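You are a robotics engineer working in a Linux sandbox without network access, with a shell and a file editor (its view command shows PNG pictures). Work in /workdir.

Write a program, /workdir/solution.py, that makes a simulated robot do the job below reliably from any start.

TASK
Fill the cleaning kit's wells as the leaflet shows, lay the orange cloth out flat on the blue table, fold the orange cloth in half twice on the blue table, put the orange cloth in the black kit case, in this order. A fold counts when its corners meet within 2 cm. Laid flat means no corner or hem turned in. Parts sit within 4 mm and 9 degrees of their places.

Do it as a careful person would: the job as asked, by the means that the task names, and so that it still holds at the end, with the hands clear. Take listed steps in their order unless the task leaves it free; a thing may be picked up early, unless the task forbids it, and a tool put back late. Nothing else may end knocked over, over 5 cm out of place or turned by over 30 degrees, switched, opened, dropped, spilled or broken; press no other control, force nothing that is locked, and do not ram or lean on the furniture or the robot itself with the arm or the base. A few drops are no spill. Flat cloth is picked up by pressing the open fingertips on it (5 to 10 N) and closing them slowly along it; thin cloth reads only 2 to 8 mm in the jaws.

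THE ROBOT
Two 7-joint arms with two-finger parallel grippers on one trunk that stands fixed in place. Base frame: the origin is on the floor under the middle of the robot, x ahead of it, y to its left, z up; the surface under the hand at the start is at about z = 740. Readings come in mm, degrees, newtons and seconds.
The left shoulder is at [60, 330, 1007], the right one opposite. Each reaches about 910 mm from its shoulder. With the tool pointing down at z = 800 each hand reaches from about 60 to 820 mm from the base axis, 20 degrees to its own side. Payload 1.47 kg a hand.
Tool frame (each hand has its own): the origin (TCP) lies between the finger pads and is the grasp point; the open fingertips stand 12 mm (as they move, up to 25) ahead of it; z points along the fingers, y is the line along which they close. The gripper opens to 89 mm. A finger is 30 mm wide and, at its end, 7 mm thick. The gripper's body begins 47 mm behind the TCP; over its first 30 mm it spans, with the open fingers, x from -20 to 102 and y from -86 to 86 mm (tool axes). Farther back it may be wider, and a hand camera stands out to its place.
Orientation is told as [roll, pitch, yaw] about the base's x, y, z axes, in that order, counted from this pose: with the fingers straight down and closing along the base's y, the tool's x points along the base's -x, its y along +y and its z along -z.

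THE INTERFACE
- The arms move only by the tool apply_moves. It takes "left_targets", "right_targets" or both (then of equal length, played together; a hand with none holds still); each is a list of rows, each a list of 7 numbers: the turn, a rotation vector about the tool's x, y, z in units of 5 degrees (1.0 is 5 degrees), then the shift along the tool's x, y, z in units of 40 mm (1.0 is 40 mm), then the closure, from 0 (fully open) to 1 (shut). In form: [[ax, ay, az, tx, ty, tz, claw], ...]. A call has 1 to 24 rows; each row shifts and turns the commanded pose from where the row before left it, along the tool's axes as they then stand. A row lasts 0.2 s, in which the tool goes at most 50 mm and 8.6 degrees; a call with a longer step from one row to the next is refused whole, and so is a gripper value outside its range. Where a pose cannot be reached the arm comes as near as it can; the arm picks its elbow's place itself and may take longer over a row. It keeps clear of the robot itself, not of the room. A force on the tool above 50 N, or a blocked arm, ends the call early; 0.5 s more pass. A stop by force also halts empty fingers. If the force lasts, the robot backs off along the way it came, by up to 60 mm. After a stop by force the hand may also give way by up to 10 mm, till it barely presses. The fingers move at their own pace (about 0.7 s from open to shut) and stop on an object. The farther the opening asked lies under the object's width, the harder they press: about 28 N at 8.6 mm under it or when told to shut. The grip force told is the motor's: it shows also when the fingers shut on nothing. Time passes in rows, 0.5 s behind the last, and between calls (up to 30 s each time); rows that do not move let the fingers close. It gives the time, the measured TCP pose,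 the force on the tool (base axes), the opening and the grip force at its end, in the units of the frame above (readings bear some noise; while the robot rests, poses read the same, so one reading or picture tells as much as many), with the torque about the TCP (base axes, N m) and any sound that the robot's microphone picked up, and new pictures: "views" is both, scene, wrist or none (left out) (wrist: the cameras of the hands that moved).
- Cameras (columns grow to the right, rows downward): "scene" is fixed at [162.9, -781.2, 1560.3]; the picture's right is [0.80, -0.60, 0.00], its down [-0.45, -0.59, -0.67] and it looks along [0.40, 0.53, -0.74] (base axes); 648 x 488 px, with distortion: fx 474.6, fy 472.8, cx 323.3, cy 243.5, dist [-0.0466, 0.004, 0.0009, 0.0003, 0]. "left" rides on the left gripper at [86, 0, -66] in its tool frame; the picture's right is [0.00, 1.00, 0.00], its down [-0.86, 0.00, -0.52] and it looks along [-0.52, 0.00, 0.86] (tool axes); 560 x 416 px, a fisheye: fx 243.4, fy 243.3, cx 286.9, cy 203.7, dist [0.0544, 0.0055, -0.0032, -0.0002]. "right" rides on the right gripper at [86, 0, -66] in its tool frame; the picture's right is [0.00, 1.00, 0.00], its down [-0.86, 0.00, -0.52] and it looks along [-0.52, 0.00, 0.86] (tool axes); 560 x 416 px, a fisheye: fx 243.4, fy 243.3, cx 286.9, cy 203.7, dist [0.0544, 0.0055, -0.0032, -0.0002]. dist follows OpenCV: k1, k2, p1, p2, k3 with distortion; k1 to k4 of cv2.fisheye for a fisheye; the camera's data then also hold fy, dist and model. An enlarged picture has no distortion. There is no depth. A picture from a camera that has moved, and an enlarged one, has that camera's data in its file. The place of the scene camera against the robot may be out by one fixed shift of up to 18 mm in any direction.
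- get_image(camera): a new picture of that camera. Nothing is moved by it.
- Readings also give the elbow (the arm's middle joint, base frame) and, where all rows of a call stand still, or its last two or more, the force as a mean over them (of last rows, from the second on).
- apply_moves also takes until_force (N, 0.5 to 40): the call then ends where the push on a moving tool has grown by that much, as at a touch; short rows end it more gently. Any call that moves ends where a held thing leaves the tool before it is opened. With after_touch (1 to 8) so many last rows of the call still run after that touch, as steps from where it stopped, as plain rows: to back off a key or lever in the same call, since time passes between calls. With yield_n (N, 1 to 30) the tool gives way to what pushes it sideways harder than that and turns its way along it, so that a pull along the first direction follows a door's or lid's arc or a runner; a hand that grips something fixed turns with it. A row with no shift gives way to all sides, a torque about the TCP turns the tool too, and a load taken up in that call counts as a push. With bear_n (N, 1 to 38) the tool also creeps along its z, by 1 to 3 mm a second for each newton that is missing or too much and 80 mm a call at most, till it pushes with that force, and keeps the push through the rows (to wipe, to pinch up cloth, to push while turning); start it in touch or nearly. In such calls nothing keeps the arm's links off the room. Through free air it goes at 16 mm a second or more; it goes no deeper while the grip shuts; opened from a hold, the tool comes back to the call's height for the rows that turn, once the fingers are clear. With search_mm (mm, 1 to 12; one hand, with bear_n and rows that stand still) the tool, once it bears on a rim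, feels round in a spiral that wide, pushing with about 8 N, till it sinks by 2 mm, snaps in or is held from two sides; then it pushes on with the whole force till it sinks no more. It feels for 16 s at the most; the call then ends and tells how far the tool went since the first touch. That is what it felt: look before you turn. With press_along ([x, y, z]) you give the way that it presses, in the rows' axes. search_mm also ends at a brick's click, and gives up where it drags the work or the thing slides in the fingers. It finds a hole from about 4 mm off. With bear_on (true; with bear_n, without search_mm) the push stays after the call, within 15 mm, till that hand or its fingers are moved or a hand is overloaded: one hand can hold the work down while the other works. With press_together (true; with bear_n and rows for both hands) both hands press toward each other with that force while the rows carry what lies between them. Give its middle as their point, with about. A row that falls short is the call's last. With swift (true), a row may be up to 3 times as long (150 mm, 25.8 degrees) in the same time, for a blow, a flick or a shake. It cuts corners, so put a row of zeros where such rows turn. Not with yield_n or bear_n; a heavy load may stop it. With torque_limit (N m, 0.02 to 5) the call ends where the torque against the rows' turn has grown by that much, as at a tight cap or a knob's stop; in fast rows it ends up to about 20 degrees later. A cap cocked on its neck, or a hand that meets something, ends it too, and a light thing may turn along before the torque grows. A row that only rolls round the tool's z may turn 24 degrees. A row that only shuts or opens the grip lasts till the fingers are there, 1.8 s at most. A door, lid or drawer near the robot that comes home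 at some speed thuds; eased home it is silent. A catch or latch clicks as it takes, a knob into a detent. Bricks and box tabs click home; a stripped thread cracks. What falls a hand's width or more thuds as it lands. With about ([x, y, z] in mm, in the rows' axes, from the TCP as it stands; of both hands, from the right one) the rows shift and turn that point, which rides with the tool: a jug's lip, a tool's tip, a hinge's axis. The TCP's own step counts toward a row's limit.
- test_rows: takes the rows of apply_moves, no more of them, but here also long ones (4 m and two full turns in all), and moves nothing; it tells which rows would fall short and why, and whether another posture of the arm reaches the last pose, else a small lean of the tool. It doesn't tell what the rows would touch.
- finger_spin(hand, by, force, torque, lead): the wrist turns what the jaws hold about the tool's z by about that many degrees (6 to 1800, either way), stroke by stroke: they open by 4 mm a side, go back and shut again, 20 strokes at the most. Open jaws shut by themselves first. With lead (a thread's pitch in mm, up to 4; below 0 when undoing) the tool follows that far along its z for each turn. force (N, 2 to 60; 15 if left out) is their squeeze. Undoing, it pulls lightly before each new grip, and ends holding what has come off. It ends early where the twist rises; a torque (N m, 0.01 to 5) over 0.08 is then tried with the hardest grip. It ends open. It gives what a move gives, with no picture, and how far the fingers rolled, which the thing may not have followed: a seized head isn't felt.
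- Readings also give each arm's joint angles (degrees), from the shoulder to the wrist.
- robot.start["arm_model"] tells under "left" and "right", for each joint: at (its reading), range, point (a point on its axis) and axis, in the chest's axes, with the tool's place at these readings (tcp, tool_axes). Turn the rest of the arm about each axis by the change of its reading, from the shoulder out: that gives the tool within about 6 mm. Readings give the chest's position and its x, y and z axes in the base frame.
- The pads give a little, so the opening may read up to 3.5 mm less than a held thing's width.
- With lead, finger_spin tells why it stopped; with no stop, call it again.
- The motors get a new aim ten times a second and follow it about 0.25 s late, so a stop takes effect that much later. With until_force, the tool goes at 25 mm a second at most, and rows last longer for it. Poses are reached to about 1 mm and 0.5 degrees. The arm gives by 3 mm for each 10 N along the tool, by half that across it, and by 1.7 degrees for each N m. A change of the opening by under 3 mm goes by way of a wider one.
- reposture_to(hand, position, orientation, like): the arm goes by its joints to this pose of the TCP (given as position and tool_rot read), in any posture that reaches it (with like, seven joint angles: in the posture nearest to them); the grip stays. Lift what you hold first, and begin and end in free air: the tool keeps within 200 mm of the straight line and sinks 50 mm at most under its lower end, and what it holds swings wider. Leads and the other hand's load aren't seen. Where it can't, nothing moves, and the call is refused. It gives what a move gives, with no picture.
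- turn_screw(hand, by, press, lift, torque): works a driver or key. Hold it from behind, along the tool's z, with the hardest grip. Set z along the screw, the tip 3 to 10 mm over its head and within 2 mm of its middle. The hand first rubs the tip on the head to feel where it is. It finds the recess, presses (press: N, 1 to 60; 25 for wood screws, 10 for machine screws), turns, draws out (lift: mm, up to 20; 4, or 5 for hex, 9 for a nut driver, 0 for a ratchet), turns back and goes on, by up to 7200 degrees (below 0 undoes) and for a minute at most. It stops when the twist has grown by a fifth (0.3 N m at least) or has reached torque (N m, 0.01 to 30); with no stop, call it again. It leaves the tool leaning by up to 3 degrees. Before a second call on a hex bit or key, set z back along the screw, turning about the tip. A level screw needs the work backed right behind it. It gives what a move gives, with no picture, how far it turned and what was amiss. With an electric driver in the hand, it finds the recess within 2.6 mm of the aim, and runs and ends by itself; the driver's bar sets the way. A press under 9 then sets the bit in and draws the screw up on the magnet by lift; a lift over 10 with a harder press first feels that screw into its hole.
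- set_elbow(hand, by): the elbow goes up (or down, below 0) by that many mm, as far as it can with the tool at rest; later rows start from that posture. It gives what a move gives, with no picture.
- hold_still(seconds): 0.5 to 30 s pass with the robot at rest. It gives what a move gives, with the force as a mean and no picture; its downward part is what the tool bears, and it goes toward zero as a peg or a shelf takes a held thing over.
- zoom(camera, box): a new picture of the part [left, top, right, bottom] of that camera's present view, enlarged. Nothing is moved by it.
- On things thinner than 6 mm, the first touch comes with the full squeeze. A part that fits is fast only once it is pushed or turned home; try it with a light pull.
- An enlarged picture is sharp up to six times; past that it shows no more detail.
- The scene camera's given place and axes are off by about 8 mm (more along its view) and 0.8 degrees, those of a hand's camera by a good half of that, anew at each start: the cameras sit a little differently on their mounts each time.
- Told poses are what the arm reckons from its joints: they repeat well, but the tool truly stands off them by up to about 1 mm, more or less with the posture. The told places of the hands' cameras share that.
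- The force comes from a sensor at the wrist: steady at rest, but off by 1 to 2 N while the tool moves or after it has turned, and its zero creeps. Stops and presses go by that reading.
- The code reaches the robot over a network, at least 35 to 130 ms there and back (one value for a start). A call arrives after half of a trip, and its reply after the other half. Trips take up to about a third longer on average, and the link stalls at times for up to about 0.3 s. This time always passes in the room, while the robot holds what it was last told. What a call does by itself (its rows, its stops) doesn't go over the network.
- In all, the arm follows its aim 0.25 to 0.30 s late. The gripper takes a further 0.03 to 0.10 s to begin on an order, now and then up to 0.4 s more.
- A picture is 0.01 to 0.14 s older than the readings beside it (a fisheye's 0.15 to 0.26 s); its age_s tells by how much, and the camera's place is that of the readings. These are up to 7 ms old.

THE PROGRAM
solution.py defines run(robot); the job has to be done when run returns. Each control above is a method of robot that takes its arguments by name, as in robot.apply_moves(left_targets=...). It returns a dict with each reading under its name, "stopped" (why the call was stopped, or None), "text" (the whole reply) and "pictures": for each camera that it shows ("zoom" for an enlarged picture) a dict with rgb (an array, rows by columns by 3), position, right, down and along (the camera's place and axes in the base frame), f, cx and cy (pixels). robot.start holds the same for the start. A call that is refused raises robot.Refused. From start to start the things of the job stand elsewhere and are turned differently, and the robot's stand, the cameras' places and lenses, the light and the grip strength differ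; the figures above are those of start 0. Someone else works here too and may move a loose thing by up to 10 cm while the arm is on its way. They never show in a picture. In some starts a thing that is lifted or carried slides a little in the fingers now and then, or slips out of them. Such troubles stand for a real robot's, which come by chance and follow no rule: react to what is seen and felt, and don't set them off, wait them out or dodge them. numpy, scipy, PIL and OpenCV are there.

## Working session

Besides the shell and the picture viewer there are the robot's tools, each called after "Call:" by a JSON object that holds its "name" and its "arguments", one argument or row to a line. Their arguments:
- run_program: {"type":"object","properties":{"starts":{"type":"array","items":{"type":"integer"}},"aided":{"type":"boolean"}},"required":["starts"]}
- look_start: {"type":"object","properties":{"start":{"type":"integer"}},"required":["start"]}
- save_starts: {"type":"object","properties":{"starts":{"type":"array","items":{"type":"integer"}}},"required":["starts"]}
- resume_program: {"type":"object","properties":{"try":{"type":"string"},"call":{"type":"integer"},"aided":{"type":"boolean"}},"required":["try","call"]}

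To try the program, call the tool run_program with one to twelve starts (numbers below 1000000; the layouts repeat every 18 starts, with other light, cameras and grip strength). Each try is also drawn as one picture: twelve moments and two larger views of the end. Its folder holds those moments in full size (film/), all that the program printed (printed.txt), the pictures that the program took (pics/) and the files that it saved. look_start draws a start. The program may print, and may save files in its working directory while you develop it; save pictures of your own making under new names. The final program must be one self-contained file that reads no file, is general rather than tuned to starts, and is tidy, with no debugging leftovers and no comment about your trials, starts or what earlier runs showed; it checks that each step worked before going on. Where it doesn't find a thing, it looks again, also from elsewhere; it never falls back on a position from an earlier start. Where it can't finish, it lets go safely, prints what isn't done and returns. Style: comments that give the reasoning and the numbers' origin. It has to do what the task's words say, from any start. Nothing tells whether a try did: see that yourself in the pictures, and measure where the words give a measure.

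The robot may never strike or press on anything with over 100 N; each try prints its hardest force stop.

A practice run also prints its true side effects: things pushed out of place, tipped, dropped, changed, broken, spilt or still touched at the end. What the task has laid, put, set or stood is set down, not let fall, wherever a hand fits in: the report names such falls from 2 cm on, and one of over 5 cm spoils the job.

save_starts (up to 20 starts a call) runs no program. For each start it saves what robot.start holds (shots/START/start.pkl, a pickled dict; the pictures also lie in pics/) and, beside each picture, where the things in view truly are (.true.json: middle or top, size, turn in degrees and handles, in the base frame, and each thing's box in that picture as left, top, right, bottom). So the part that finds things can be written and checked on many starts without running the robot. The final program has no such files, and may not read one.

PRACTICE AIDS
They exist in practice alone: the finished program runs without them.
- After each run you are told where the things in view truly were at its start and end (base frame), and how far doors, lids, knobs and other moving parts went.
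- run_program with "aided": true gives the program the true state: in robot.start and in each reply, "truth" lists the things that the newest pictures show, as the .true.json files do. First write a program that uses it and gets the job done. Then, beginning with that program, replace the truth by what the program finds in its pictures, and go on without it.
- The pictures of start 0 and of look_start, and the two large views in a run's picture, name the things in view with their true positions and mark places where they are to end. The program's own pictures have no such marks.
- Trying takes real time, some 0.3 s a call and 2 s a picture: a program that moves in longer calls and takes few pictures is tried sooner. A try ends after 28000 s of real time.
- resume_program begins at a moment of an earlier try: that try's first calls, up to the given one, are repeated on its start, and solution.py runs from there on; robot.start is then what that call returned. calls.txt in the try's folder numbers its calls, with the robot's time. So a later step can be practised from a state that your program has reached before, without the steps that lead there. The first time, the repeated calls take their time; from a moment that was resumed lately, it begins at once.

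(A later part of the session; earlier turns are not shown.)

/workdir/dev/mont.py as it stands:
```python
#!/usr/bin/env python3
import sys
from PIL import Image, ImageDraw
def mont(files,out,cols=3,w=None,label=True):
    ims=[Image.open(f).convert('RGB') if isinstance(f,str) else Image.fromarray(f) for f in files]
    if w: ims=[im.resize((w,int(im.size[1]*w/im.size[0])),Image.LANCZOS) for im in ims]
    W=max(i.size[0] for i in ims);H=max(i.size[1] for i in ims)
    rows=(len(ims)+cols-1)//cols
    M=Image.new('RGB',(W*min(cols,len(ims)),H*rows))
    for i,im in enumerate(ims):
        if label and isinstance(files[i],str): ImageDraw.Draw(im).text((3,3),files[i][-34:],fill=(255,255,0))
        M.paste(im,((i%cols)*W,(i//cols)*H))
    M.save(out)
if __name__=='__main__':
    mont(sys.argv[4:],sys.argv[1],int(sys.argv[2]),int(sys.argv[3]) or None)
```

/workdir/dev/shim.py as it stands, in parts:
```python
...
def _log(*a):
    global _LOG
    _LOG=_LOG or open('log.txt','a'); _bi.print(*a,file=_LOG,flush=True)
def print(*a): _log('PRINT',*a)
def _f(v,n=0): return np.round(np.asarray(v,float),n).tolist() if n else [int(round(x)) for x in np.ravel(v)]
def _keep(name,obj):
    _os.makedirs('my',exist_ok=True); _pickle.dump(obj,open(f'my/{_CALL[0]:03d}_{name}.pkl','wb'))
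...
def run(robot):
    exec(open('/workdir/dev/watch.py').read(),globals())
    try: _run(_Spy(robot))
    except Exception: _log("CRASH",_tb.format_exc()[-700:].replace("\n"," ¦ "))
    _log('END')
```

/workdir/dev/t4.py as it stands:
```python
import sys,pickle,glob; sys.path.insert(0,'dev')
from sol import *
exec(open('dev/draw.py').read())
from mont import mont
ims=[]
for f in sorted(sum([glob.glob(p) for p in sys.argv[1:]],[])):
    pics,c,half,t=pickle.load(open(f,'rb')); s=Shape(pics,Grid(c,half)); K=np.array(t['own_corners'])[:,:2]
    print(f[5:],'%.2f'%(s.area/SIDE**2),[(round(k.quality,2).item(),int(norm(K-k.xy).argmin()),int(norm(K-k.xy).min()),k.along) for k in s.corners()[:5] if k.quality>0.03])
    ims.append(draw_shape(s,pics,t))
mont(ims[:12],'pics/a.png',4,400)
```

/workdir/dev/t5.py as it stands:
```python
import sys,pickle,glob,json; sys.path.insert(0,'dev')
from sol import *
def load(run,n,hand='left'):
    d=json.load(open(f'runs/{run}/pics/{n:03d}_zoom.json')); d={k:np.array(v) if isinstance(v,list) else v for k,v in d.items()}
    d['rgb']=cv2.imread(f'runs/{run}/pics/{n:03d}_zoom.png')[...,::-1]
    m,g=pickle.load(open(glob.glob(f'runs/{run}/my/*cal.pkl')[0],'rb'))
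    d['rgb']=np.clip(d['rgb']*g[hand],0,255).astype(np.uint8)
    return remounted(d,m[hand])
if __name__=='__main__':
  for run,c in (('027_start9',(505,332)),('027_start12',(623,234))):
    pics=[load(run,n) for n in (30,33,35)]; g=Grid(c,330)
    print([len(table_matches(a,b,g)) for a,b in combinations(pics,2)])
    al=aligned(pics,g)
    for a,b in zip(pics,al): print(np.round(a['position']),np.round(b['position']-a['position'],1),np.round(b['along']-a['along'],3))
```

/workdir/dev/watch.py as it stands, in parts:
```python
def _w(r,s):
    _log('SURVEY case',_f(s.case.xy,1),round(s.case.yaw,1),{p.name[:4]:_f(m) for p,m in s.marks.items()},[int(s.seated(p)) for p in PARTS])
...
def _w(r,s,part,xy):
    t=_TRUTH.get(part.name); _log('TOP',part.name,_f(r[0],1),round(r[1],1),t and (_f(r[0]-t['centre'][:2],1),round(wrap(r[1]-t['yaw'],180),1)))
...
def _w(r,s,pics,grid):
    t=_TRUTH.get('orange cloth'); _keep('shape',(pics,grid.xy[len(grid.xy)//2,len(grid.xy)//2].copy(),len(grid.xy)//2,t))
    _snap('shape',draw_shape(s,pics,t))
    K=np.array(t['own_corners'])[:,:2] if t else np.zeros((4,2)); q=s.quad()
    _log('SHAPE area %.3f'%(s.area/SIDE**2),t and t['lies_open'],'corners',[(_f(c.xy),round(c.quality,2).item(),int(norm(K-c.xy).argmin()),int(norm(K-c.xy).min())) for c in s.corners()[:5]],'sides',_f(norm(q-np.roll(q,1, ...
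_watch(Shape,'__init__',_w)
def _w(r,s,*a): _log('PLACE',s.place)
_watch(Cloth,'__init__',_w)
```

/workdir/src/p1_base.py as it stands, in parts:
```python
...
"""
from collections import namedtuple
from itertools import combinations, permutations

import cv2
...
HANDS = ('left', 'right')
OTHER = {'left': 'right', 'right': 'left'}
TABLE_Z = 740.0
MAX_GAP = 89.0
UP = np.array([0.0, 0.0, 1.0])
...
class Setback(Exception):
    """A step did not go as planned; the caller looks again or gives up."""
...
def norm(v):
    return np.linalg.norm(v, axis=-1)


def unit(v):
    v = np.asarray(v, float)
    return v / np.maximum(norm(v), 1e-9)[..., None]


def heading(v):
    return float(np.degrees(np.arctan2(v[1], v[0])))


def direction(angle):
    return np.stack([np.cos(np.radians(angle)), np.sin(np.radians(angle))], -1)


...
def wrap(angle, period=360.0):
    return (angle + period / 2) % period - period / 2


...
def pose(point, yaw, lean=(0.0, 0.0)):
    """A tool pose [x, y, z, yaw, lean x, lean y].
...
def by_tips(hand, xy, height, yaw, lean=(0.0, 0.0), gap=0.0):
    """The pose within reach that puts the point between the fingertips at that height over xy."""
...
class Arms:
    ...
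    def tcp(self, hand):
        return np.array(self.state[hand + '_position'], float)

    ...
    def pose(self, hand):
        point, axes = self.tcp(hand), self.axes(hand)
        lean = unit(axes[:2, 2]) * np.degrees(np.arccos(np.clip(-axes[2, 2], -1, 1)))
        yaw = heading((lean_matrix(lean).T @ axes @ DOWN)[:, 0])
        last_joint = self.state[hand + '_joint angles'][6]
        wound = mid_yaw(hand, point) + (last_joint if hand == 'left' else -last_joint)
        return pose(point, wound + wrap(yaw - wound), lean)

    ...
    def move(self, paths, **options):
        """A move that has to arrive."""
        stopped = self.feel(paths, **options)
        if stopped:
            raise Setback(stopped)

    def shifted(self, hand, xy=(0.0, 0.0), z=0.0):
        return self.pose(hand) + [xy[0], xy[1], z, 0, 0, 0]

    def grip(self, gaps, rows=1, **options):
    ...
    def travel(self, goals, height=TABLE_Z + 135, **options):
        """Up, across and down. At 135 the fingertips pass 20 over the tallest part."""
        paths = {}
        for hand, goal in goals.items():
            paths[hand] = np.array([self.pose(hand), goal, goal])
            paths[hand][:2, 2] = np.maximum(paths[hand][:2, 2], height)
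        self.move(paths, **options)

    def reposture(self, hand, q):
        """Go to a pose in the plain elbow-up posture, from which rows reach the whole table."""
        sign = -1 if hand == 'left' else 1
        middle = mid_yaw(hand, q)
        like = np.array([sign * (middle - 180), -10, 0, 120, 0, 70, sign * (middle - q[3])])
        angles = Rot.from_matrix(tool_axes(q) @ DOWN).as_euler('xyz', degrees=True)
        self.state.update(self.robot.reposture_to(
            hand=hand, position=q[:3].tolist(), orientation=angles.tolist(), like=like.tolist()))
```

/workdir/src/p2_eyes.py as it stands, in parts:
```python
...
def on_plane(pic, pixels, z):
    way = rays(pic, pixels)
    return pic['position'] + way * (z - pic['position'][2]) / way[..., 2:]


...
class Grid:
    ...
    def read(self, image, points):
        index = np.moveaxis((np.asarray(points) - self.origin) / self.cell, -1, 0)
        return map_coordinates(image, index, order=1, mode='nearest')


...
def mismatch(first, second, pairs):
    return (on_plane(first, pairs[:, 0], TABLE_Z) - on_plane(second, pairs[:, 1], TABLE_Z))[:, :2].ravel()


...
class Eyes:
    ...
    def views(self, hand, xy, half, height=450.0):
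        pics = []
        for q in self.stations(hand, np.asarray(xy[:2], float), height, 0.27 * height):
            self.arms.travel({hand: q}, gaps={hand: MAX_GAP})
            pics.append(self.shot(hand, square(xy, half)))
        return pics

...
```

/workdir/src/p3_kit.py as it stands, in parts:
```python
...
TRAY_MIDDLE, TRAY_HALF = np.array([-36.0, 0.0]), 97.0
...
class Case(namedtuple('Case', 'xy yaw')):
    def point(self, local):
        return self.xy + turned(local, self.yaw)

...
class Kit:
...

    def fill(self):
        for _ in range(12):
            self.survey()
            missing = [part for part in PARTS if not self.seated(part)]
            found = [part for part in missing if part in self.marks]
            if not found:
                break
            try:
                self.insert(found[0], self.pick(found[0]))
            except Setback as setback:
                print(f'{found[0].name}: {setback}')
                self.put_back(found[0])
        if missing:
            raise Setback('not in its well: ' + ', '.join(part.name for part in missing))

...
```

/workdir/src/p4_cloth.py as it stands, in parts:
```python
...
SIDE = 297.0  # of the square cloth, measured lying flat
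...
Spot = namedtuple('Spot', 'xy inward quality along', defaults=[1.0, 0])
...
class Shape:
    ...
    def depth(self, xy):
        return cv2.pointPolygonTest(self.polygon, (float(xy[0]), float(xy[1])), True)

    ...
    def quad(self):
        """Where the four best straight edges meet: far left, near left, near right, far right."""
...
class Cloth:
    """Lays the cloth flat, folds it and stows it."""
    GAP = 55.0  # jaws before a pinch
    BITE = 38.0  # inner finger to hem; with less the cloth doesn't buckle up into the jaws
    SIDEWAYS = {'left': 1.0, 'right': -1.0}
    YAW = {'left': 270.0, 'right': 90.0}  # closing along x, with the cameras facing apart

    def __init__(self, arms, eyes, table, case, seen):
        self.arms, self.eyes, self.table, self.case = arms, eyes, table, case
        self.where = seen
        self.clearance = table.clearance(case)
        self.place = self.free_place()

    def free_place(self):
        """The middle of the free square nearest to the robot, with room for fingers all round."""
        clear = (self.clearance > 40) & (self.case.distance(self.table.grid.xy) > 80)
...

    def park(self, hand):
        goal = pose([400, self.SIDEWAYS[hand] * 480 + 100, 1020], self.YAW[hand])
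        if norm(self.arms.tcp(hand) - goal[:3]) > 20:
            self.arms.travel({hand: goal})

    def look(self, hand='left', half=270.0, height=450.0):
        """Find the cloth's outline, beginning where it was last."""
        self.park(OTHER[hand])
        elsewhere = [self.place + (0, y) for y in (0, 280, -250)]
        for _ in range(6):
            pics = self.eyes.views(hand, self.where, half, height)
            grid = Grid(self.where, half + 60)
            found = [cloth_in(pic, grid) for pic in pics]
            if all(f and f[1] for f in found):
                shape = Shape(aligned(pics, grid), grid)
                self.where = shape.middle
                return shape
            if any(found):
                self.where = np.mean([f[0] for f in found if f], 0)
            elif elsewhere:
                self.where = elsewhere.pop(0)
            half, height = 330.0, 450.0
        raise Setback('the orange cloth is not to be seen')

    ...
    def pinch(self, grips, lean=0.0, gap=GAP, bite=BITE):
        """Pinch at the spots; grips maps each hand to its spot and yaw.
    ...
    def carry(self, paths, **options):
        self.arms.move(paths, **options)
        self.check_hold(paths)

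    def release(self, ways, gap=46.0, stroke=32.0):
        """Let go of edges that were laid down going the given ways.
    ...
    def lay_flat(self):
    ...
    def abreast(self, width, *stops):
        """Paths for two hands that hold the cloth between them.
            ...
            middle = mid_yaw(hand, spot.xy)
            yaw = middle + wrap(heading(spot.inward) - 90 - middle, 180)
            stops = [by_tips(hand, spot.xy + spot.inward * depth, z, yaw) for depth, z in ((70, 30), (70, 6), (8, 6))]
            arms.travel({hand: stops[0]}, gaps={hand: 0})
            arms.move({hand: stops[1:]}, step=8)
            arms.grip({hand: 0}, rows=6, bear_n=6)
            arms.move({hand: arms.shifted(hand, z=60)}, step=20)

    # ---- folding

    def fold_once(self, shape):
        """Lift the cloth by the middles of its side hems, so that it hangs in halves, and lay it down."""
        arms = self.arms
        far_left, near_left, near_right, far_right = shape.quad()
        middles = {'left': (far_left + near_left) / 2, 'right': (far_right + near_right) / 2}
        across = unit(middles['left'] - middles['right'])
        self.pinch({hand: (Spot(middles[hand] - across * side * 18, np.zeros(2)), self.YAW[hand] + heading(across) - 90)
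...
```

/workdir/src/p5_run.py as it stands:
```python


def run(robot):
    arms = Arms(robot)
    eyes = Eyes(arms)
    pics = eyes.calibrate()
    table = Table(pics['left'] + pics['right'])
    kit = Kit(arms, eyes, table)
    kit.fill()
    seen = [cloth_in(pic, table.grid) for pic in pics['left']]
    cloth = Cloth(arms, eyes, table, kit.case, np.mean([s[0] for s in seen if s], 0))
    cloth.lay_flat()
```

```bash
cd /workdir && python3 - <<'E'
import re
def sub(f,a,b,n=1):
    s=open(f).read(); assert s.count(a)>=1,(f,a); open(f,'w').write(s.replace(a,b) if n==0 else s.replace(a,b,n))
P1,P2,P3,P4,P5=['src/'+x for x in('p1_base.py','p2_eyes.py','p3_kit.py','p4_cloth.py','p5_run.py')]
sub(P1,"from collections import namedtuple\n","from collections import namedtuple\nfrom contextlib import suppress\n")
sub(P1,"""        if stopped:
            raise Setback(stopped)
""","""        if stopped:
            raise Setback(stopped)
        for hand, path in paths.items():
            if norm(self.tcp(hand) - np.atleast_2d(path)[-1, :3]) > 12:
                raise Setback(f'the {hand} hand fell short of its goal')
""")
sub(P1,"""    def reposture(self""","""    def park(self, hand):
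        \"\"\"Take the hand out of the other one's way and view.\"\"\"
        goal = pose([400, SIDEWAYS[hand] * 480 + 100, 1020], ABREAST[hand])
        if norm(self.tcp(hand) - goal[:3]) > 20:
            self.travel({hand: goal})

    def reposture(self""")
sub(P1,"TABLE_Z = 740.0\n","SIDEWAYS = {'left': 1.0, 'right': -1.0}\nABREAST = {'left': 270.0, 'right': 90.0}  # yaws that close along x, with the cameras facing apart\nTABLE_Z = 740.0\n")
sub(P2,"""    return (on_plane(first, pairs[:, 0], TABLE_Z) - on_plane(second, pairs[:, 1], TABLE_Z))[:, :2].ravel()
""","""    \"\"\"How far apart the pairs fall on the table, scaled so that lower cameras gain nothing.\"\"\"
    gaps = on_plane(first, pairs[:, 0], TABLE_Z) - on_plane(second, pairs[:, 1], TABLE_Z)
    return gaps[:, :2].ravel() * 900 / (first['position'][2] + second['position'][2] - 2 * TABLE_Z)
""")
sub(P2,"""            self.arms.travel({hand: q}, gaps={hand: MAX_GAP})
""","""            with suppress(Setback):  # a picture from as far as the hand got will do
                self.arms.travel({hand: q}, gaps={hand: MAX_GAP})
""")
sub(P3,"""    def fill(self):
""","""    def fill(self):
        self.arms.park(OTHER[self.HAND])
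""")
s=open(P4).read()
s=s.replace("""    SIDEWAYS = {'left': 1.0, 'right': -1.0}
    YAW = {'left': 270.0, 'right': 90.0}  # closing along x, with the cameras facing apart
""","").replace("self.SIDEWAYS","SIDEWAYS").replace("self.YAW","ABREAST").replace("self.park(","self.arms.park(")
s=re.sub(r"    def park\(self.*?\n\n","",s,flags=re.S,count=1)
s=s[:s.index("    # ---- folding")]+'''    # ---- folding and stowing

    def fold_once(self, shape):
        """Lift the cloth by the middles of its side hems, so that it hangs in halves, and lay it
        down away from the robot. No corner is pinched, so none is creased."""
        arms = self.arms
        far_left, near_left, near_right, far_right = shape.quad()
        middles = {'left': (far_left + near_left) / 2, 'right': (far_right + near_right) / 2}
        across = unit(middles['left'] - middles['right'])
        self.pinch({hand: (Spot(middles[hand] - across * side * 18, np.zeros(2)), ABREAST[hand] + heading(across) - 90)
                    for hand, side in SIDEWAYS.items()}, gap=50)
        width = self.width()
        self.carry({hand: arms.shifted(hand, z=150) for hand in HANDS}, step=20)
        self.carry(self.abreast(width, (10, 155, 0, 0), (115, 50, 0, 0), (170, 30, 0, 0)), step=15)
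        self.where = self.place - (30, 0)
        self.release(dict.fromkeys(HANDS, np.array([1.0, 0.0])), stroke=0)

    def fold_again(self, shape):
        """Carry the right edge over onto the left one. The corners lie at the near side."""
        arms, hand = self.arms, 'left'
        far_left, near_left, near_right, far_right = shape.quad()
        start, goal = (near + 100 * unit(far - near) for far, near in ((far_right, near_right), (far_left, near_left)))
        way = unit(goal - start)
        yaw = heading(way) + 90
        self.pinch({hand: (Spot(start, way), yaw)}, lean=5, bite=36)
        start, goal = start + 36 * way, goal - 44 * way
        arc = [by_tips(hand, start + (goal - start) * (1 - np.cos(a)) / 2, 75 * np.sin(a) + 40 * a / np.pi, yaw)
               for a in np.linspace(0, np.pi, 13)[1:]]
        self.carry({hand: arc}, step=18)
        self.where = (far_left + near_left) / 2 - way * SIDE / 4
        self.release({hand: way}, gap=50, stroke=0)

    def stow(self, shape):
        arms, hand = self.arms, 'right'
        arms.park('left')
        far_left, near_left, near_right, far_right = shape.quad()
        spine = (near_right + far_right) / 2
        inward = unit((far_left + near_left) / 2 - spine)
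        yaw, bite = heading(inward) + 90, 58
        self.pinch({hand: (Spot(spine, inward), yaw)}, gap=65, bite=bite)
        tray, way = self.case.point(TRAY_MIDDLE), direction(wrap(self.case.yaw, 90) - 90)
        stops = ((-160, 15), (-125, 43), (-65, 43), (0, 30), (82 - bite, 18))
        self.carry({hand: [by_tips(hand, spine + inward * bite, 13, yaw)]
                    + [by_tips(hand, tray + way * d, z, heading(way) + 270) for d, z in stops]}, step=12)
        self.where = tray
        self.release({hand: way}, gap=40, stroke=0)
'''
open(P4,'w').write(s)
sub(P5,"    cloth.lay_flat()","""    cloth.fold_once(cloth.lay_flat())
    cloth.fold_again(cloth.look(half=210, height=330))
    cloth.stow(cloth.look(half=150, height=300))
    cloth.look('right', half=150, height=330)""")
sub('dev/watch.py',"def _w(r,s,*a): _log('PLACE',s.place)","def _w(r,s,*a): _log('PLACE',s.place); _keep('ctx',(s.eyes.mount,s.eyes.gain,s.table.free,tuple(s.case)))")
sub('dev/watch.py',"'lack',_f([-s.depth(c) for c in q]))","'lack',_f([-s.depth(c) for c in q]),'K',t and _f(t['own_corners']))")
open('dev/watch.py','a').write('''
def _pre(name):
    fn=getattr(Cloth,name)
    def wrapped(*a,**k): _log('STEP',name,_CALL[0]); return fn(*a,**k)
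    setattr(Cloth,name,wrapped)
for _n in ('lay_by_one','lay_by_two','smooth','fold_once','fold_again','stow'):
    if hasattr(Cloth,_n): _pre(_n)
''')
E
cat > dev/ed.py <<'E'
P1,P2,P3,P4,P5=['/workdir/src/'+x for x in('p1_base.py','p2_eyes.py','p3_kit.py','p4_cloth.py','p5_run.py')]
import re
def sub(f,a,b,n=1):
    s=open(f).read(); assert s.count(a)>=1,(f,a); open(f,'w').write(s.replace(a,b) if n==0 else s.replace(a,b,n))
def fn(f,name,new):
    "replace the def of that name"
    s=open(f).read(); m=re.search(r'^( *)def '+name+r'\(',s,re.M); assert m,name
    ind=len(m.group(1)); e=re.compile(r'\n\n+(?= {0,%d}\S)|\n*\Z'%ind).search(s,m.end())
    open(f,'w').write(s[:m.start()]+new.strip('\n')+s[e.start():] if new else s[:m.start()]+s[e.end():])
E
cat > dev/S <<'E'
#!/usr/bin/env python3
# summary of a batch: steps and true corner state after each
import sys,glob,re,numpy as np,itertools as it
for d in sorted(glob.glob(f'/workdir/runs/{sys.argv[1]}*'),key=lambda d:(d.split('/')[-1][:3],int(d.split('start')[-1]))):
    out=[]; step='heap'; clock=0
    for l in open(d+'/log.txt'):
        w=l.split()
        if not w: continue
        if w[0].isdigit() and re.match(r'[\d.]+$',w[1]): clock=w[1]
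        if w[0]=='STEP': step=w[1].replace('lay_by_','').replace('fold_','')+'@'+w[2]
        elif w[0] in('PRINT','REFUSED','VARIANT','NOTE'): out.append('<'+l.strip()[len(w[0])+1:][:90]+'>')
        elif w[0] in('CRASH','WATCH'): out.append(l.strip()[-300:])
        elif w[0]=='SHAPE':
            m=re.search(r'sides (.*) lack (.*) K (.*)',l); sides,lack,K=[eval(x) for x in m.groups()]
            j=lambda v:','.join('%d'%round(x) for x in v)
            t=f'{step}:'
            K=np.reshape(K,(4,3)).astype(float) if K else None
            if step[:4] in('once','agai','stow','tidy'):
                t+=f' s{j(sides)}'
                if K is not None:
                    D=np.linalg.norm(K[:,None]-K,axis=2)
                    if step[:4]=='once':
                        p=min((((0,1),(3,2)),((0,3),(1,2))),key=lambda p:D[p[0]]+D[p[1]]); t+=''.join(f' {a}-{b}({j(K[a]-K[b])})' for a,b in p)
                    else:
                        b=K[:,2].argmin(); t+=''.join(f' {i}({j(K[i]-K[b])})' for i in np.argsort(K[:,2],kind='stable')[1:])+f' MAX {D.max():.0f}'
            elif step!='heap':
                t+=f' {float(w[2]):.2f}'
                if float(w[2])>.88: t+=f' l{j(lack)}'+(f' z{j(K[:,2]-740)}' if K is not None else '')
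            if step!='heap': out.append(t)
    print(d.split('/')[-1].replace('_start','/'),f'{float(clock):.0f}s',' | '.join(out))
E
chmod +x dev/S; ./build.sh; python3 dev/t5.py; python3 dev/t4.py 'runs/027_start17/my/070_shape.pkl'
```

```text
1170 dev/sol.py
[384, 375, 368]
[ 504.  206. 1196.] [ 0.  -0.1  0.2] [ 0.    -0.002  0.   ]
[ 333.  329. 1195.] [-0.2  0.2  0.1] [ 0.001 -0.003 -0.   ]
[ 503.  451. 1198.] [ 0.2 -0.1 -0.3] [-0.001 -0.001  0.   ]
[383, 378, 383]
[ 620.  116. 1188.] [-0.6 -1.6  0.1] [ 0.     0.001 -0.   ]
[ 450.  237. 1188.] [-0.3  0.8  0.2] [ 0.004 -0.004 -0.   ]
[ 622.  358. 1187.] [ 1.7  0.3 -1.1] [ 0.    -0.001 -0.   ]
027_start17/my/070_shape.pkl 0.98 [(0.9, 0, 3, 1124), (0.82, 1, 1, 833), (0.7, 3, 5, 255), (0.29, 2, 3, 554)]
```

Call:
{"name": "run_program", "arguments": {
  "starts": [0,1,2,3,4,5,7,8,9,11,12,17],
  "aided": true
}}

```text
start 0: the program ran to its end; ended at 570 s after 305 calls; force stops 0; side effects: none; picture: runs/030_start0/film.png
truly, at the start (base frame, mm): solvent bottle middle [653.0, -310.0, 784.0], turned 165.0 degrees; swab tube middle [674.0, -152.0, 781.0], turned 86.0 degrees; reel cleaner middle [671.0, -207.0, 776.0], turned -148.0 degrees; orange cloth middle [622.0, 219.0, 757.0], its own corners [[572.0, 295.0, 746.0], [615.0, 216.0, 741.0], [558.0, 186.0, 757.0], [682.0, 321.0, 741.0]], 26% lying open; blue table top [680.0, 50.0, 740.0], turned -90.0 degrees; black kit case top [490.0, -204.0, 744.0], turned -90.0 degrees; black kit case middle [490.0, -240.0, 755.0], turned -90.0 degrees
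truly, at the end (base frame, mm): solvent bottle middle [551.0, -344.0, 787.0], turned -165.0 degrees; swab tube middle [492.0, -343.0, 785.0], turned 176.0 degrees; reel cleaner middle [430.0, -343.0, 780.0], turned -89.0 degrees; orange cloth middle [486.0, -195.0, 752.0], its own corners [[428.0, -105.0, 750.0], [418.0, -136.0, 747.0], [417.0, -123.0, 746.0], [457.0, -230.0, 762.0]], 25% lying open; blue table top [680.0, 50.0, 740.0], turned -90.0 degrees; black kit case top [489.0, -204.0, 744.0], turned -90.0 degrees; black kit case middle [489.0, -241.0, 755.0], turned -90.0 degrees

start 1: the program ran to its end; ended at 328 s after 192 calls; force stops 0; side effects: none; picture: runs/030_start1/film.png
truly, at the start (base frame, mm): solvent bottle middle [537.0, -41.0, 784.0], turned 46.0 degrees; swab tube middle [670.0, -228.0, 781.0], turned -96.0 degrees; reel cleaner middle [629.0, -166.0, 776.0], turned -54.0 degrees; orange cloth middle [458.0, 291.0, 760.0], its own corners [[374.0, 351.0, 745.0], [448.0, 292.0, 741.0], [411.0, 231.0, 757.0], [523.0, 401.0, 741.0]], 26% lying open; blue table top [630.0, 50.0, 740.0], turned -90.0 degrees; black kit case top [440.0, -204.0, 744.0], turned -90.0 degrees
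truly, at the end (base frame, mm): solvent bottle middle [499.0, -344.0, 787.0], turned 46.0 degrees; swab tube middle [438.0, -344.0, 785.0], turned -21.0 degrees; reel cleaner middle [376.0, -343.0, 780.0], turned -90.0 degrees; orange cloth middle [433.0, -201.0, 751.0], its own corners [[354.0, -139.0, 745.0], [376.0, -136.0, 746.0], [387.0, -136.0, 760.0], [369.0, -130.0, 752.0]], 25% lying open; blue table top [630.0, 50.0, 740.0], turned -90.0 degrees; black kit case top [438.0, -204.0, 744.0], turned -90.0 degrees; black kit case middle [437.0, -241.0, 755.0], turned -90.0 degrees

start 2: the program ran to its end; ended at 547 s after 316 calls; force stops 0; side effects: kit cloth is still touched; picture: runs/030_start2/film.png
truly, at the start (base frame, mm): solvent bottle middle [680.0, -24.0, 784.0], turned 11.0 degrees; swab tube middle [710.0, -333.0, 781.0], turned -45.0 degrees; reel cleaner middle [627.0, -67.0, 776.0], turned 90.0 degrees; orange cloth middle [570.0, 229.0, 762.0], its own corners [[528.0, 309.0, 748.0], [550.0, 232.0, 742.0], [522.0, 230.0, 758.0], [668.0, 296.0, 741.0]], 24% lying open; blue table top [680.0, 100.0, 740.0], turned -90.0 degrees; black kit case top [490.0, -154.0, 744.0], turned -90.0 degrees; black kit case middle [490.0, -190.0, 755.0], turned -90.0 degrees; leaflet middle [875.0, -181.0, 873.0], turned -91.0 degrees
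truly, at the end (base frame, mm): solvent bottle middle [554.0, -291.0, 787.0], turned -78.0 degrees; swab tube middle [493.0, -293.0, 785.0], turned 13.0 degrees; reel cleaner middle [430.0, -293.0, 780.0], turned -90.0 degrees; orange cloth middle [428.0, 220.0, 744.0], its own corners [[387.0, 21.0, 757.0], [566.0, 177.0, 752.0], [436.0, 370.0, 773.0], [506.0, 250.0, 751.0]], 52% lying open; blue table top [680.0, 100.0, 740.0], turned -90.0 degrees; black kit case top [491.0, -154.0, 744.0], turned -90.0 degrees; black kit case middle [491.0, -190.0, 755.0], turned -90.0 degrees

start 3: the program ran to its end; ended at 325 s after 180 calls; force stops 0; side effects: none; picture: runs/030_start3/film.png
truly, at the start (base frame, mm): solvent bottle middle [631.0, -355.0, 784.0], turned 75.0 degrees; swab tube middle [706.0, -317.0, 781.0], turned -6.0 degrees; reel cleaner middle [725.0, -165.0, 776.0], turned 62.0 degrees; orange cloth middle [508.0, 220.0, 761.0], its own corners [[413.0, 243.0, 752.0], [482.0, 205.0, 743.0], [539.0, 124.0, 784.0], [545.0, 347.0, 741.0]], 28% lying open; blue table top [680.0, 0.0, 740.0], turned -90.0 degrees; black kit case top [490.0, -254.0, 744.0], turned -90.0 degrees
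truly, at the end (base frame, mm): solvent bottle middle [551.0, -391.0, 787.0], turned 76.0 degrees; swab tube middle [492.0, -392.0, 785.0], turned 54.0 degrees; reel cleaner middle [431.0, -393.0, 780.0], turned -90.0 degrees; orange cloth middle [487.0, -251.0, 752.0], its own corners [[412.0, -190.0, 749.0], [419.0, -187.0, 748.0], [428.0, -193.0, 771.0], [430.0, -184.0, 756.0]], 24% lying open; blue table top [680.0, 0.0, 740.0], turned -90.0 degrees; black kit case top [490.0, -254.0, 744.0], turned -90.0 degrees; black kit case middle [490.0, -290.0, 755.0], turned -90.0 degrees

start 4: the program ran to its end; ended at 526 s after 274 calls; force stops 0; side effects: none; picture: runs/030_start4/film.png
truly, at the start (base frame, mm): solvent bottle middle [627.0, 14.0, 784.0], turned 64.0 degrees; swab tube middle [694.0, -134.0, 781.0], turned -88.0 degrees; reel cleaner middle [501.0, -49.0, 776.0], turned -50.0 degrees; orange cloth middle [490.0, 271.0, 760.0], its own corners [[418.0, 324.0, 754.0], [483.0, 266.0, 741.0], [466.0, 242.0, 796.0], [532.0, 374.0, 741.0]], 28% lying open; blue table top [630.0, 50.0, 740.0], turned -90.0 degrees; black kit case top [440.0, -204.0, 744.0], turned -90.0 degrees
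truly, at the end (base frame, mm): solvent bottle middle [502.0, -343.0, 787.0], turned 63.0 degrees; swab tube middle [442.0, -343.0, 785.0], turned -13.0 degrees; reel cleaner middle [380.0, -343.0, 780.0], turned -90.0 degrees; orange cloth middle [460.0, 134.0, 742.0], its own corners [[317.0, -15.0, 741.0], [319.0, 263.0, 750.0], [600.0, 289.0, 743.0], [604.0, -1.0, 751.0]], 97% lying open; blue table top [630.0, 50.0, 740.0], turned -90.0 degrees; black kit case top [440.0, -204.0, 744.0], turned -90.0 degrees; black kit case middle [440.0, -240.0, 755.0], turned -90.0 degrees

start 5: the program ran to its end; ended at 335 s after 186 calls; force stops 0; side effects: none; picture: runs/030_start5/film.png
truly, at the start (base frame, mm): solvent bottle middle [693.0, -269.0, 784.0], turned -67.0 degrees; swab tube middle [524.0, -36.0, 781.0], turned 71.0 degrees; reel cleaner middle [626.0, -447.0, 776.0], turned 17.0 degrees; orange cloth middle [603.0, 328.0, 761.0], its own corners [[553.0, 406.0, 751.0], [573.0, 321.0, 742.0], [526.0, 288.0, 741.0], [687.0, 381.0, 741.0]], 22% lying open; blue table top [680.0, 50.0, 740.0], turned -90.0 degrees; black kit case top [490.0, -204.0, 744.0], turned -90.0 degrees
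truly, at the end (base frame, mm): solvent bottle middle [551.0, -341.0, 787.0], turned -112.0 degrees; swab tube middle [491.0, -342.0, 785.0], turned 71.0 degrees; reel cleaner middle [429.0, -341.0, 780.0], turned -90.0 degrees; orange cloth middle [491.0, -186.0, 752.0], its own corners [[439.0, -111.0, 745.0], [408.0, -120.0, 752.0], [412.0, -131.0, 753.0], [448.0, -139.0, 771.0]], 26% lying open; blue table top [680.0, 50.0, 740.0], turned -90.0 degrees; black kit case top [489.0, -203.0, 744.0], turned -90.0 degrees; black kit case middle [489.0, -240.0, 755.0], turned -90.0 degrees

start 7: the program ran to its end; ended at 630 s after 351 calls; force stops 0; side effects: none; picture: runs/030_start7/film.png
truly, at the start (base frame, mm): solvent bottle middle [596.0, -453.0, 784.0], turned -128.0 degrees; swab tube middle [600.0, -164.0, 781.0], turned -80.0 degrees; reel cleaner middle [660.0, -323.0, 776.0], turned -153.0 degrees; orange cloth middle [560.0, 223.0, 760.0], its own corners [[465.0, 248.0, 745.0], [535.0, 204.0, 743.0], [538.0, 180.0, 763.0], [597.0, 333.0, 741.0]], 28% lying open; blue table top [630.0, 0.0, 740.0], turned -90.0 degrees; black kit case top [440.0, -254.0, 744.0], turned -90.0 degrees; black kit case middle [440.0, -290.0, 755.0], turned -90.0 degrees; leaflet middle [827.0, -327.0, 873.0], turned -97.0 degrees
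truly, at the end (base frame, mm): solvent bottle middle [502.0, -394.0, 787.0], turned -98.0 degrees; swab tube middle [441.0, -394.0, 785.0], turned -79.0 degrees; reel cleaner middle [380.0, -394.0, 780.0], turned 90.0 degrees; orange cloth middle [545.0, 166.0, 747.0], its own corners [[510.0, 253.0, 748.0], [469.0, -4.0, 756.0], [608.0, 209.0, 751.0], [624.0, 335.0, 750.0]], 65% lying open; blue table top [630.0, 0.0, 740.0], turned -90.0 degrees; black kit case top [440.0, -255.0, 744.0], turned -90.0 degrees; black kit case middle [440.0, -292.0, 755.0], turned -90.0 degrees

start 8: the program ran to its end; ended at 553 s after 282 calls; force stops 0; side effects: none; picture: runs/030_start8/film.png
truly, at the start (base frame, mm): solvent bottle middle [619.0, -145.0, 784.0], turned -22.0 degrees; swab tube middle [497.0, 12.0, 781.0], turned 122.0 degrees; reel cleaner middle [627.0, -321.0, 776.0], turned -85.0 degrees; orange cloth middle [477.0, 284.0, 760.0], its own corners [[394.0, 337.0, 751.0], [457.0, 282.0, 741.0], [451.0, 176.0, 742.0], [566.0, 378.0, 741.0]], 30% lying open; blue table top [580.0, 50.0, 740.0], turned -90.0 degrees; black kit case top [390.0, -204.0, 744.0], turned -90.0 degrees; black kit case middle [390.0, -240.0, 755.0], turned -90.0 degrees; leaflet middle [783.0, -254.0, 873.0], turned -94.0 degrees
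truly, at the end (base frame, mm): solvent bottle middle [453.0, -343.0, 787.0], turned -81.0 degrees; swab tube middle [393.0, -343.0, 785.0], turned 122.0 degrees; reel cleaner middle [330.0, -342.0, 780.0], turned -89.0 degrees; orange cloth middle [417.0, 135.0, 742.0], its own corners [[271.0, -10.0, 751.0], [556.0, -1.0, 759.0], [563.0, 284.0, 741.0], [278.0, 271.0, 748.0]], 100% lying open; blue table top [580.0, 50.0, 740.0], turned -90.0 degrees; black kit case top [390.0, -204.0, 744.0], turned -90.0 degrees; leaflet middle [783.0, -254.0, 873.0], turned -94.0 degrees; black kit case middle [390.0, -240.0, 755.0], turned -90.0 degrees

start 9: the program ran to its end; ended at 464 s after 241 calls; force stops 0; side effects: none; picture: runs/030_start9/film.png
truly, at the start (base frame, mm): solvent bottle middle [554.0, -192.0, 784.0], turned -25.0 degrees; swab tube middle [607.0, -64.0, 781.0], turned 113.0 degrees; reel cleaner middle [578.0, 102.0, 776.0], turned 12.0 degrees; orange cloth middle [485.0, 337.0, 759.0], its own corners [[421.0, 406.0, 751.0], [480.0, 346.0, 741.0], [425.0, 300.0, 745.0], [563.0, 425.0, 741.0]], 27% lying open; blue table top [580.0, 150.0, 740.0], turned -90.0 degrees; black kit case top [390.0, -104.0, 744.0], turned -90.0 degrees
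truly, at the end (base frame, mm): solvent bottle middle [453.0, -242.0, 787.0], turned -70.0 degrees; swab tube middle [392.0, -242.0, 785.0], turned 38.0 degrees; reel cleaner middle [329.0, -242.0, 780.0], turned -91.0 degrees; orange cloth middle [391.0, -90.0, 753.0], its own corners [[304.0, -39.0, 745.0], [303.0, -48.0, 760.0], [333.0, -8.0, 747.0], [346.0, -40.0, 750.0]], 25% lying open; blue table top [580.0, 150.0, 740.0], turned -90.0 degrees; black kit case top [390.0, -104.0, 744.0], turned -90.0 degrees; black kit case middle [390.0, -140.0, 755.0], turned -90.0 degrees

start 11: the program ran to its end; ended at 328 s after 182 calls; force stops 0; side effects: none; picture: runs/030_start11/film.png
truly, at the start (base frame, mm): solvent bottle middle [543.0, 54.0, 784.0], turned -87.0 degrees; swab tube middle [616.0, 94.0, 781.0], turned -34.0 degrees; reel cleaner middle [638.0, -83.0, 776.0], turned -155.0 degrees; orange cloth middle [465.0, 390.0, 759.0], its own corners [[398.0, 460.0, 741.0], [461.0, 399.0, 741.0], [403.0, 354.0, 751.0], [546.0, 485.0, 741.0]], 26% lying open; blue table top [580.0, 150.0, 740.0], turned -90.0 degrees; black kit case top [407.0, -246.0, 744.0], turned 1.0 degrees; black kit case middle [444.0, -245.0, 755.0], turned 1.0 degrees
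truly, at the end (base frame, mm): solvent bottle middle [545.0, -182.0, 787.0], turned -90.0 degrees; swab tube middle [547.0, -241.0, 785.0], turned -64.0 degrees; reel cleaner middle [547.0, -303.0, 780.0], turned -179.0 degrees; orange cloth middle [399.0, -234.0, 752.0], its own corners [[307.0, -218.0, 764.0], [328.0, -177.0, 758.0], [402.0, -284.0, 779.0], [313.0, -202.0, 757.0]], 25% lying open; blue table top [580.0, 150.0, 740.0], turned -90.0 degrees; black kit case top [407.0, -246.0, 744.0], turned 1.0 degrees; black kit case middle [444.0, -245.0, 755.0], turned 1.0 degrees

start 12: the program ran to its end; ended at 607 s after 330 calls; force stops 0; side effects: none; picture: runs/030_start12/film.png
truly, at the start (base frame, mm): solvent bottle middle [794.0, -396.0, 784.0], turned -179.0 degrees; swab tube middle [676.0, -80.0, 781.0], turned 154.0 degrees; reel cleaner middle [739.0, -269.0, 776.0], turned -77.0 degrees; orange cloth middle [608.0, 244.0, 763.0], its own corners [[561.0, 323.0, 760.0], [554.0, 251.0, 743.0], [529.0, 212.0, 741.0], [677.0, 309.0, 741.0]], 21% lying open; blue table top [730.0, 50.0, 740.0], turned -90.0 degrees; black kit case top [540.0, -204.0, 744.0], turned -90.0 degrees
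truly, at the end (base frame, mm): solvent bottle middle [601.0, -369.0, 787.0], turned -146.0 degrees; swab tube middle [541.0, -370.0, 785.0], turned 154.0 degrees; reel cleaner middle [479.0, -369.0, 780.0], turned -90.0 degrees; orange cloth middle [543.0, -193.0, 757.0], its own corners [[476.0, -129.0, 782.0], [558.0, -249.0, 771.0], [479.0, -114.0, 786.0], [468.0, -131.0, 780.0]], 25% lying open; blue table top [730.0, 50.0, 740.0], turned -90.0 degrees; black kit case top [539.0, -231.0, 744.0], turned -90.0 degrees; black kit case middle [539.0, -268.0, 755.0], turned -90.0 degrees

start 17: the program ran to its end; ended at 345 s after 187 calls; force stops 0; side effects: none; picture: runs/030_start17/film.png
truly, at the start (base frame, mm): solvent bottle middle [636.0, -43.0, 784.0], turned 52.0 degrees; swab tube middle [583.0, -204.0, 781.0], turned 61.0 degrees; reel cleaner middle [641.0, -145.0, 776.0], turned -114.0 degrees; orange cloth middle [522.0, 184.0, 758.0], its own corners [[458.0, 257.0, 741.0], [483.0, 198.0, 741.0], [522.0, 52.0, 741.0], [607.0, 278.0, 741.0]], 34% lying open; blue table top [630.0, 0.0, 740.0], turned -90.0 degrees; black kit case top [440.0, -254.0, 744.0], turned -90.0 degrees; black kit case middle [440.0, -290.0, 755.0], turned -90.0 degrees; leaflet middle [791.0, -152.0, 873.0], turned -94.0 degrees
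truly, at the end (base frame, mm): solvent bottle middle [502.0, -391.0, 787.0], turned 126.0 degrees; swab tube middle [442.0, -393.0, 785.0], turned 16.0 degrees; reel cleaner middle [380.0, -392.0, 780.0], turned 91.0 degrees; orange cloth middle [441.0, -242.0, 749.0], its own corners [[370.0, -172.0, 746.0], [377.0, -168.0, 746.0], [377.0, -183.0, 760.0], [373.0, -171.0, 748.0]], 26% lying open; blue table top [630.0, 0.0, 740.0], turned -90.0 degrees; black kit case top [440.0, -254.0, 744.0], turned -90.0 degrees; black kit case middle [440.0, -290.0, 755.0], turned -90.0 degrees; leaflet middle [791.0, -152.0, 873.0], turned -94.0 degrees
```

```bash
cd /workdir; dev/S 030
```

```text
030/0 570s one@118: 0.55 | two@136: 0.95 l6,2,17,18 z1,1,1,8 | two@158: 0.98 l2,7,18,4 z1,1,1,10 | smooth@180: 0.98 l3,7,18,2 z1,1,1,7 | one@194: 0.58 | two@212: 0.93 l11,9,-1,20 z5,16,20,1 | two@234: 0.97 l7,8,3,14 z5,16,10,1 | once@256: s298,145,293,143 0-1(6,7,-18) 3-2(13,2,-29) | again@273: s132,145,141,149 3(32,-95,7) 1(-8,-5,13) 2(-4,-42,43) MAX 100 | stow@288: s140,144,158,151 1(1,-13,1) 0(11,18,4) 3(40,-107,16) MAX 129
030/1 328s one@103: 0.70 | two@121: 1.00 l3,5,16,2 z1,1,4,9 | once@143: s300,156,302,166 0-1(-20,0,-1) 3-2(-26,15,13) | again@160: s149,159,159,165 1(21,-1,0) 3(6,10,3) 2(27,16,13) MAX 34 | stow@175: s116,173,152,163 1(22,3,1) 3(15,9,7) 2(33,3,15) MAX 36
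030/2 547s <solvent bottle: it did not go into its well> | one@135: 0.58 | <laying the cloth flat: the cloth is not in the fingers> | two@153: 0.54 | <laying the cloth flat: the cloth is not in the fingers> | two@173: 0.49 | <laying the cloth flat: the cloth is not in the fingers> | one@193: 0.46 | <laying the cloth flat: the cloth is not in the fingers> | two@205: 0.39 | two@219: 0.62 | one@241: 0.32 | <laying the cloth flat: stopped in row 3 (right hand): the held thing left the tool; the co> | two@259: 0.46 | one@282: 0.28 | <laying the cloth flat: stopped in row 3 (right hand): the held thing left the tool; the co> |  ¦          ~~~~^^^^^^^^^^^^^ ¦   File "solution.py", line 1167, in run ¦     cloth.fold_once(cloth.lay_flat()) ¦                     ~~~~~~~~~~~~~~^^ ¦   File "solution.py", line 1023, in lay_flat ¦     raise Setback('the cloth does not lie flat') ¦ <run_path>.Setback: the cloth does not lie flat ¦
030/3 325s one@91: 0.65 | two@109: 0.98 l6,2,14,-1 z1,1,6,8 | once@131: s298,146,295,146 0-1(-8,1,2) 3-2(0,13,14) | again@148: s153,155,146,150 0(-8,0,1) 3(11,13,5) 2(14,10,22) MAX 32 | stow@163: s120,160,142,155 0(-7,-3,1) 3(11,3,8) 2(9,-6,23) MAX 27
030/4 526s one@96: 0.67 | <laying the cloth flat: the cloth is not in the fingers> | two@114: 0.35 | two@131: 0.87 | one@153: 0.32 | two@171: 0.98 l4,11,4,19 z11,1,1,1 | smooth@193: 0.98 l5,11,4,22 z11,1,1,1 | one@205: 0.42 | one@223: 0.47 | one@241: 0.45 |  ¦          ~~~~^^^^^^^^^^^^^ ¦   File "solution.py", line 1167, in run ¦     cloth.fold_once(cloth.lay_flat()) ¦                     ~~~~~~~~~~~~~~^^ ¦   File "solution.py", line 1023, in lay_flat ¦     raise Setback('the cloth does not lie flat') ¦ <run_path>.Setback: the cloth does not lie flat ¦
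030/5 335s one@97: 0.50 | two@115: 0.97 l1,3,0,3 z3,6,3,6 | once@137: s295,141,306,163 0-1(34,-9,-4) 3-2(64,-11,-3) | again@154: s146,154,158,156 1(-34,9,5) 2(-32,2,8) 3(13,-5,30) MAX 55 | stow@169: s149,155,149,155 1(-31,-9,7) 2(-27,-20,8) 3(9,-28,26) MAX 48
030/7 630s <swab tube: it did not go into its well> | one@153: 0.76 | two@171: 0.89 l4,6,12,2 z1,1,1,13 | two@193: 0.89 l5,4,15,1 z1,1,1,10 | one@215: 0.39 | two@233: 0.55 | two@255: 0.59 | one@277: 0.41 | two@295: 0.86 | two@317: 0.88 |  ¦          ~~~~^^^^^^^^^^^^^ ¦   File "solution.py", line 1167, in run ¦     cloth.fold_once(cloth.lay_flat()) ¦                     ~~~~~~~~~~~~~~^^ ¦   File "solution.py", line 1023, in lay_flat ¦     raise Setback('the cloth does not lie flat') ¦ <run_path>.Setback: the cloth does not lie flat ¦
030/8 553s two@93: 0.46 | one@115: 0.50 | two@133: 0.74 | two@155: 0.73 | one@177: 0.46 | one@195: 0.60 | two@215: 0.76 | one@237: 0.49 | two@255: 0.99 l5,13,5,20 z11,15,1,8 |  ¦          ~~~~^^^^^^^^^^^^^ ¦   File "solution.py", line 1167, in run ¦     cloth.fold_once(cloth.lay_flat()) ¦                     ~~~~~~~~~~~~~~^^ ¦   File "solution.py", line 1023, in lay_flat ¦     raise Setback('the cloth does not lie flat') ¦ <run_path>.Setback: the cloth does not lie flat ¦
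030/9 463s one@91: 0.52 | two@109: 0.98 l3,7,19,4 z1,1,8,12 | smooth@131: 0.99 l3,6,19,1 z1,1,8,7 | one@141: 0.42 | two@159: 0.98 l4,7,7,17 z5,15,1,1 | smooth@181: 0.99 l8,7,5,6 z5,15,1,1 | once@191: s296,144,298,149 0-1(3,5,-16) 3-2(13,4,1) | again@209: s132,150,186,157 2(43,34,1) 1(-2,-6,17) 3(44,-30,30) MAX 70 | stow@224: s133,180,164,136 2(29,31,2) 3(42,-1,5) 1(-1,-9,15) MAX 52
030/11 328s one@93: 0.85 | two@111: 0.99 l13,7,15,2 z1,1,8,8 | once@133: s301,152,293,147 0-1(-34,6,-6) 3-2(-3,7,9) | again@150: s139,157,143,143 0(-37,62,2) 1(-3,57,7) 2(21,-47,7) MAX 124 | stow@165: s143,165,156,144 1(15,25,1) 0(-6,-16,7) 2(89,-82,22) MAX 132
030/12 607s <solvent bottle: it is no longer where it was seen> | one@132: 0.42 | two@150: 0.95 l4,26,6,8 z2,34,1,1 | one@172: 0.35 | one@190: 0.32 | two@208: 0.98 l3,22,13,14 z1,1,21,1 | smooth@230: 0.98 l3,22,15,14 z1,1,21,1 | one@240: 0.59 | two@258: 0.99 l5,7,6,6 z7,19,1,14 | once@280: s302,145,303,143 0-1(-59,-39,2) 3-2(-9,-13,16) | again@298: s149,146,187,152 0(-3,0,5) 3(-15,-9,8) 1(66,-141,19) MAX 158 | stow@313: s138,144,177,144 3(-90,118,9) 0(-82,120,11) 2(-79,135,15) MAX 157
030/17 345s one@97: 0.81 | two@115: 1.00 l4,5,7,2 z1,1,7,12 | once@137: s298,147,302,149 0-1(-8,-2,0) 3-2(-13,13,13) | again@155: s149,151,153,149 1(3,-7,2) 0(-5,-9,3) 2(13,0,16) MAX 24 | stow@170: s143,150,148,150 1(7,4,0) 3(3,1,2) 2(7,-11,14) MAX 21
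```

```bash
cd /workdir; python3 dev/mont.py pics/a.png 5 340 $(for s in 1 3 5 11; do ls runs/030_start$s/my/*shape.jpg | tail -5; done)
```

```text
(no output)
```

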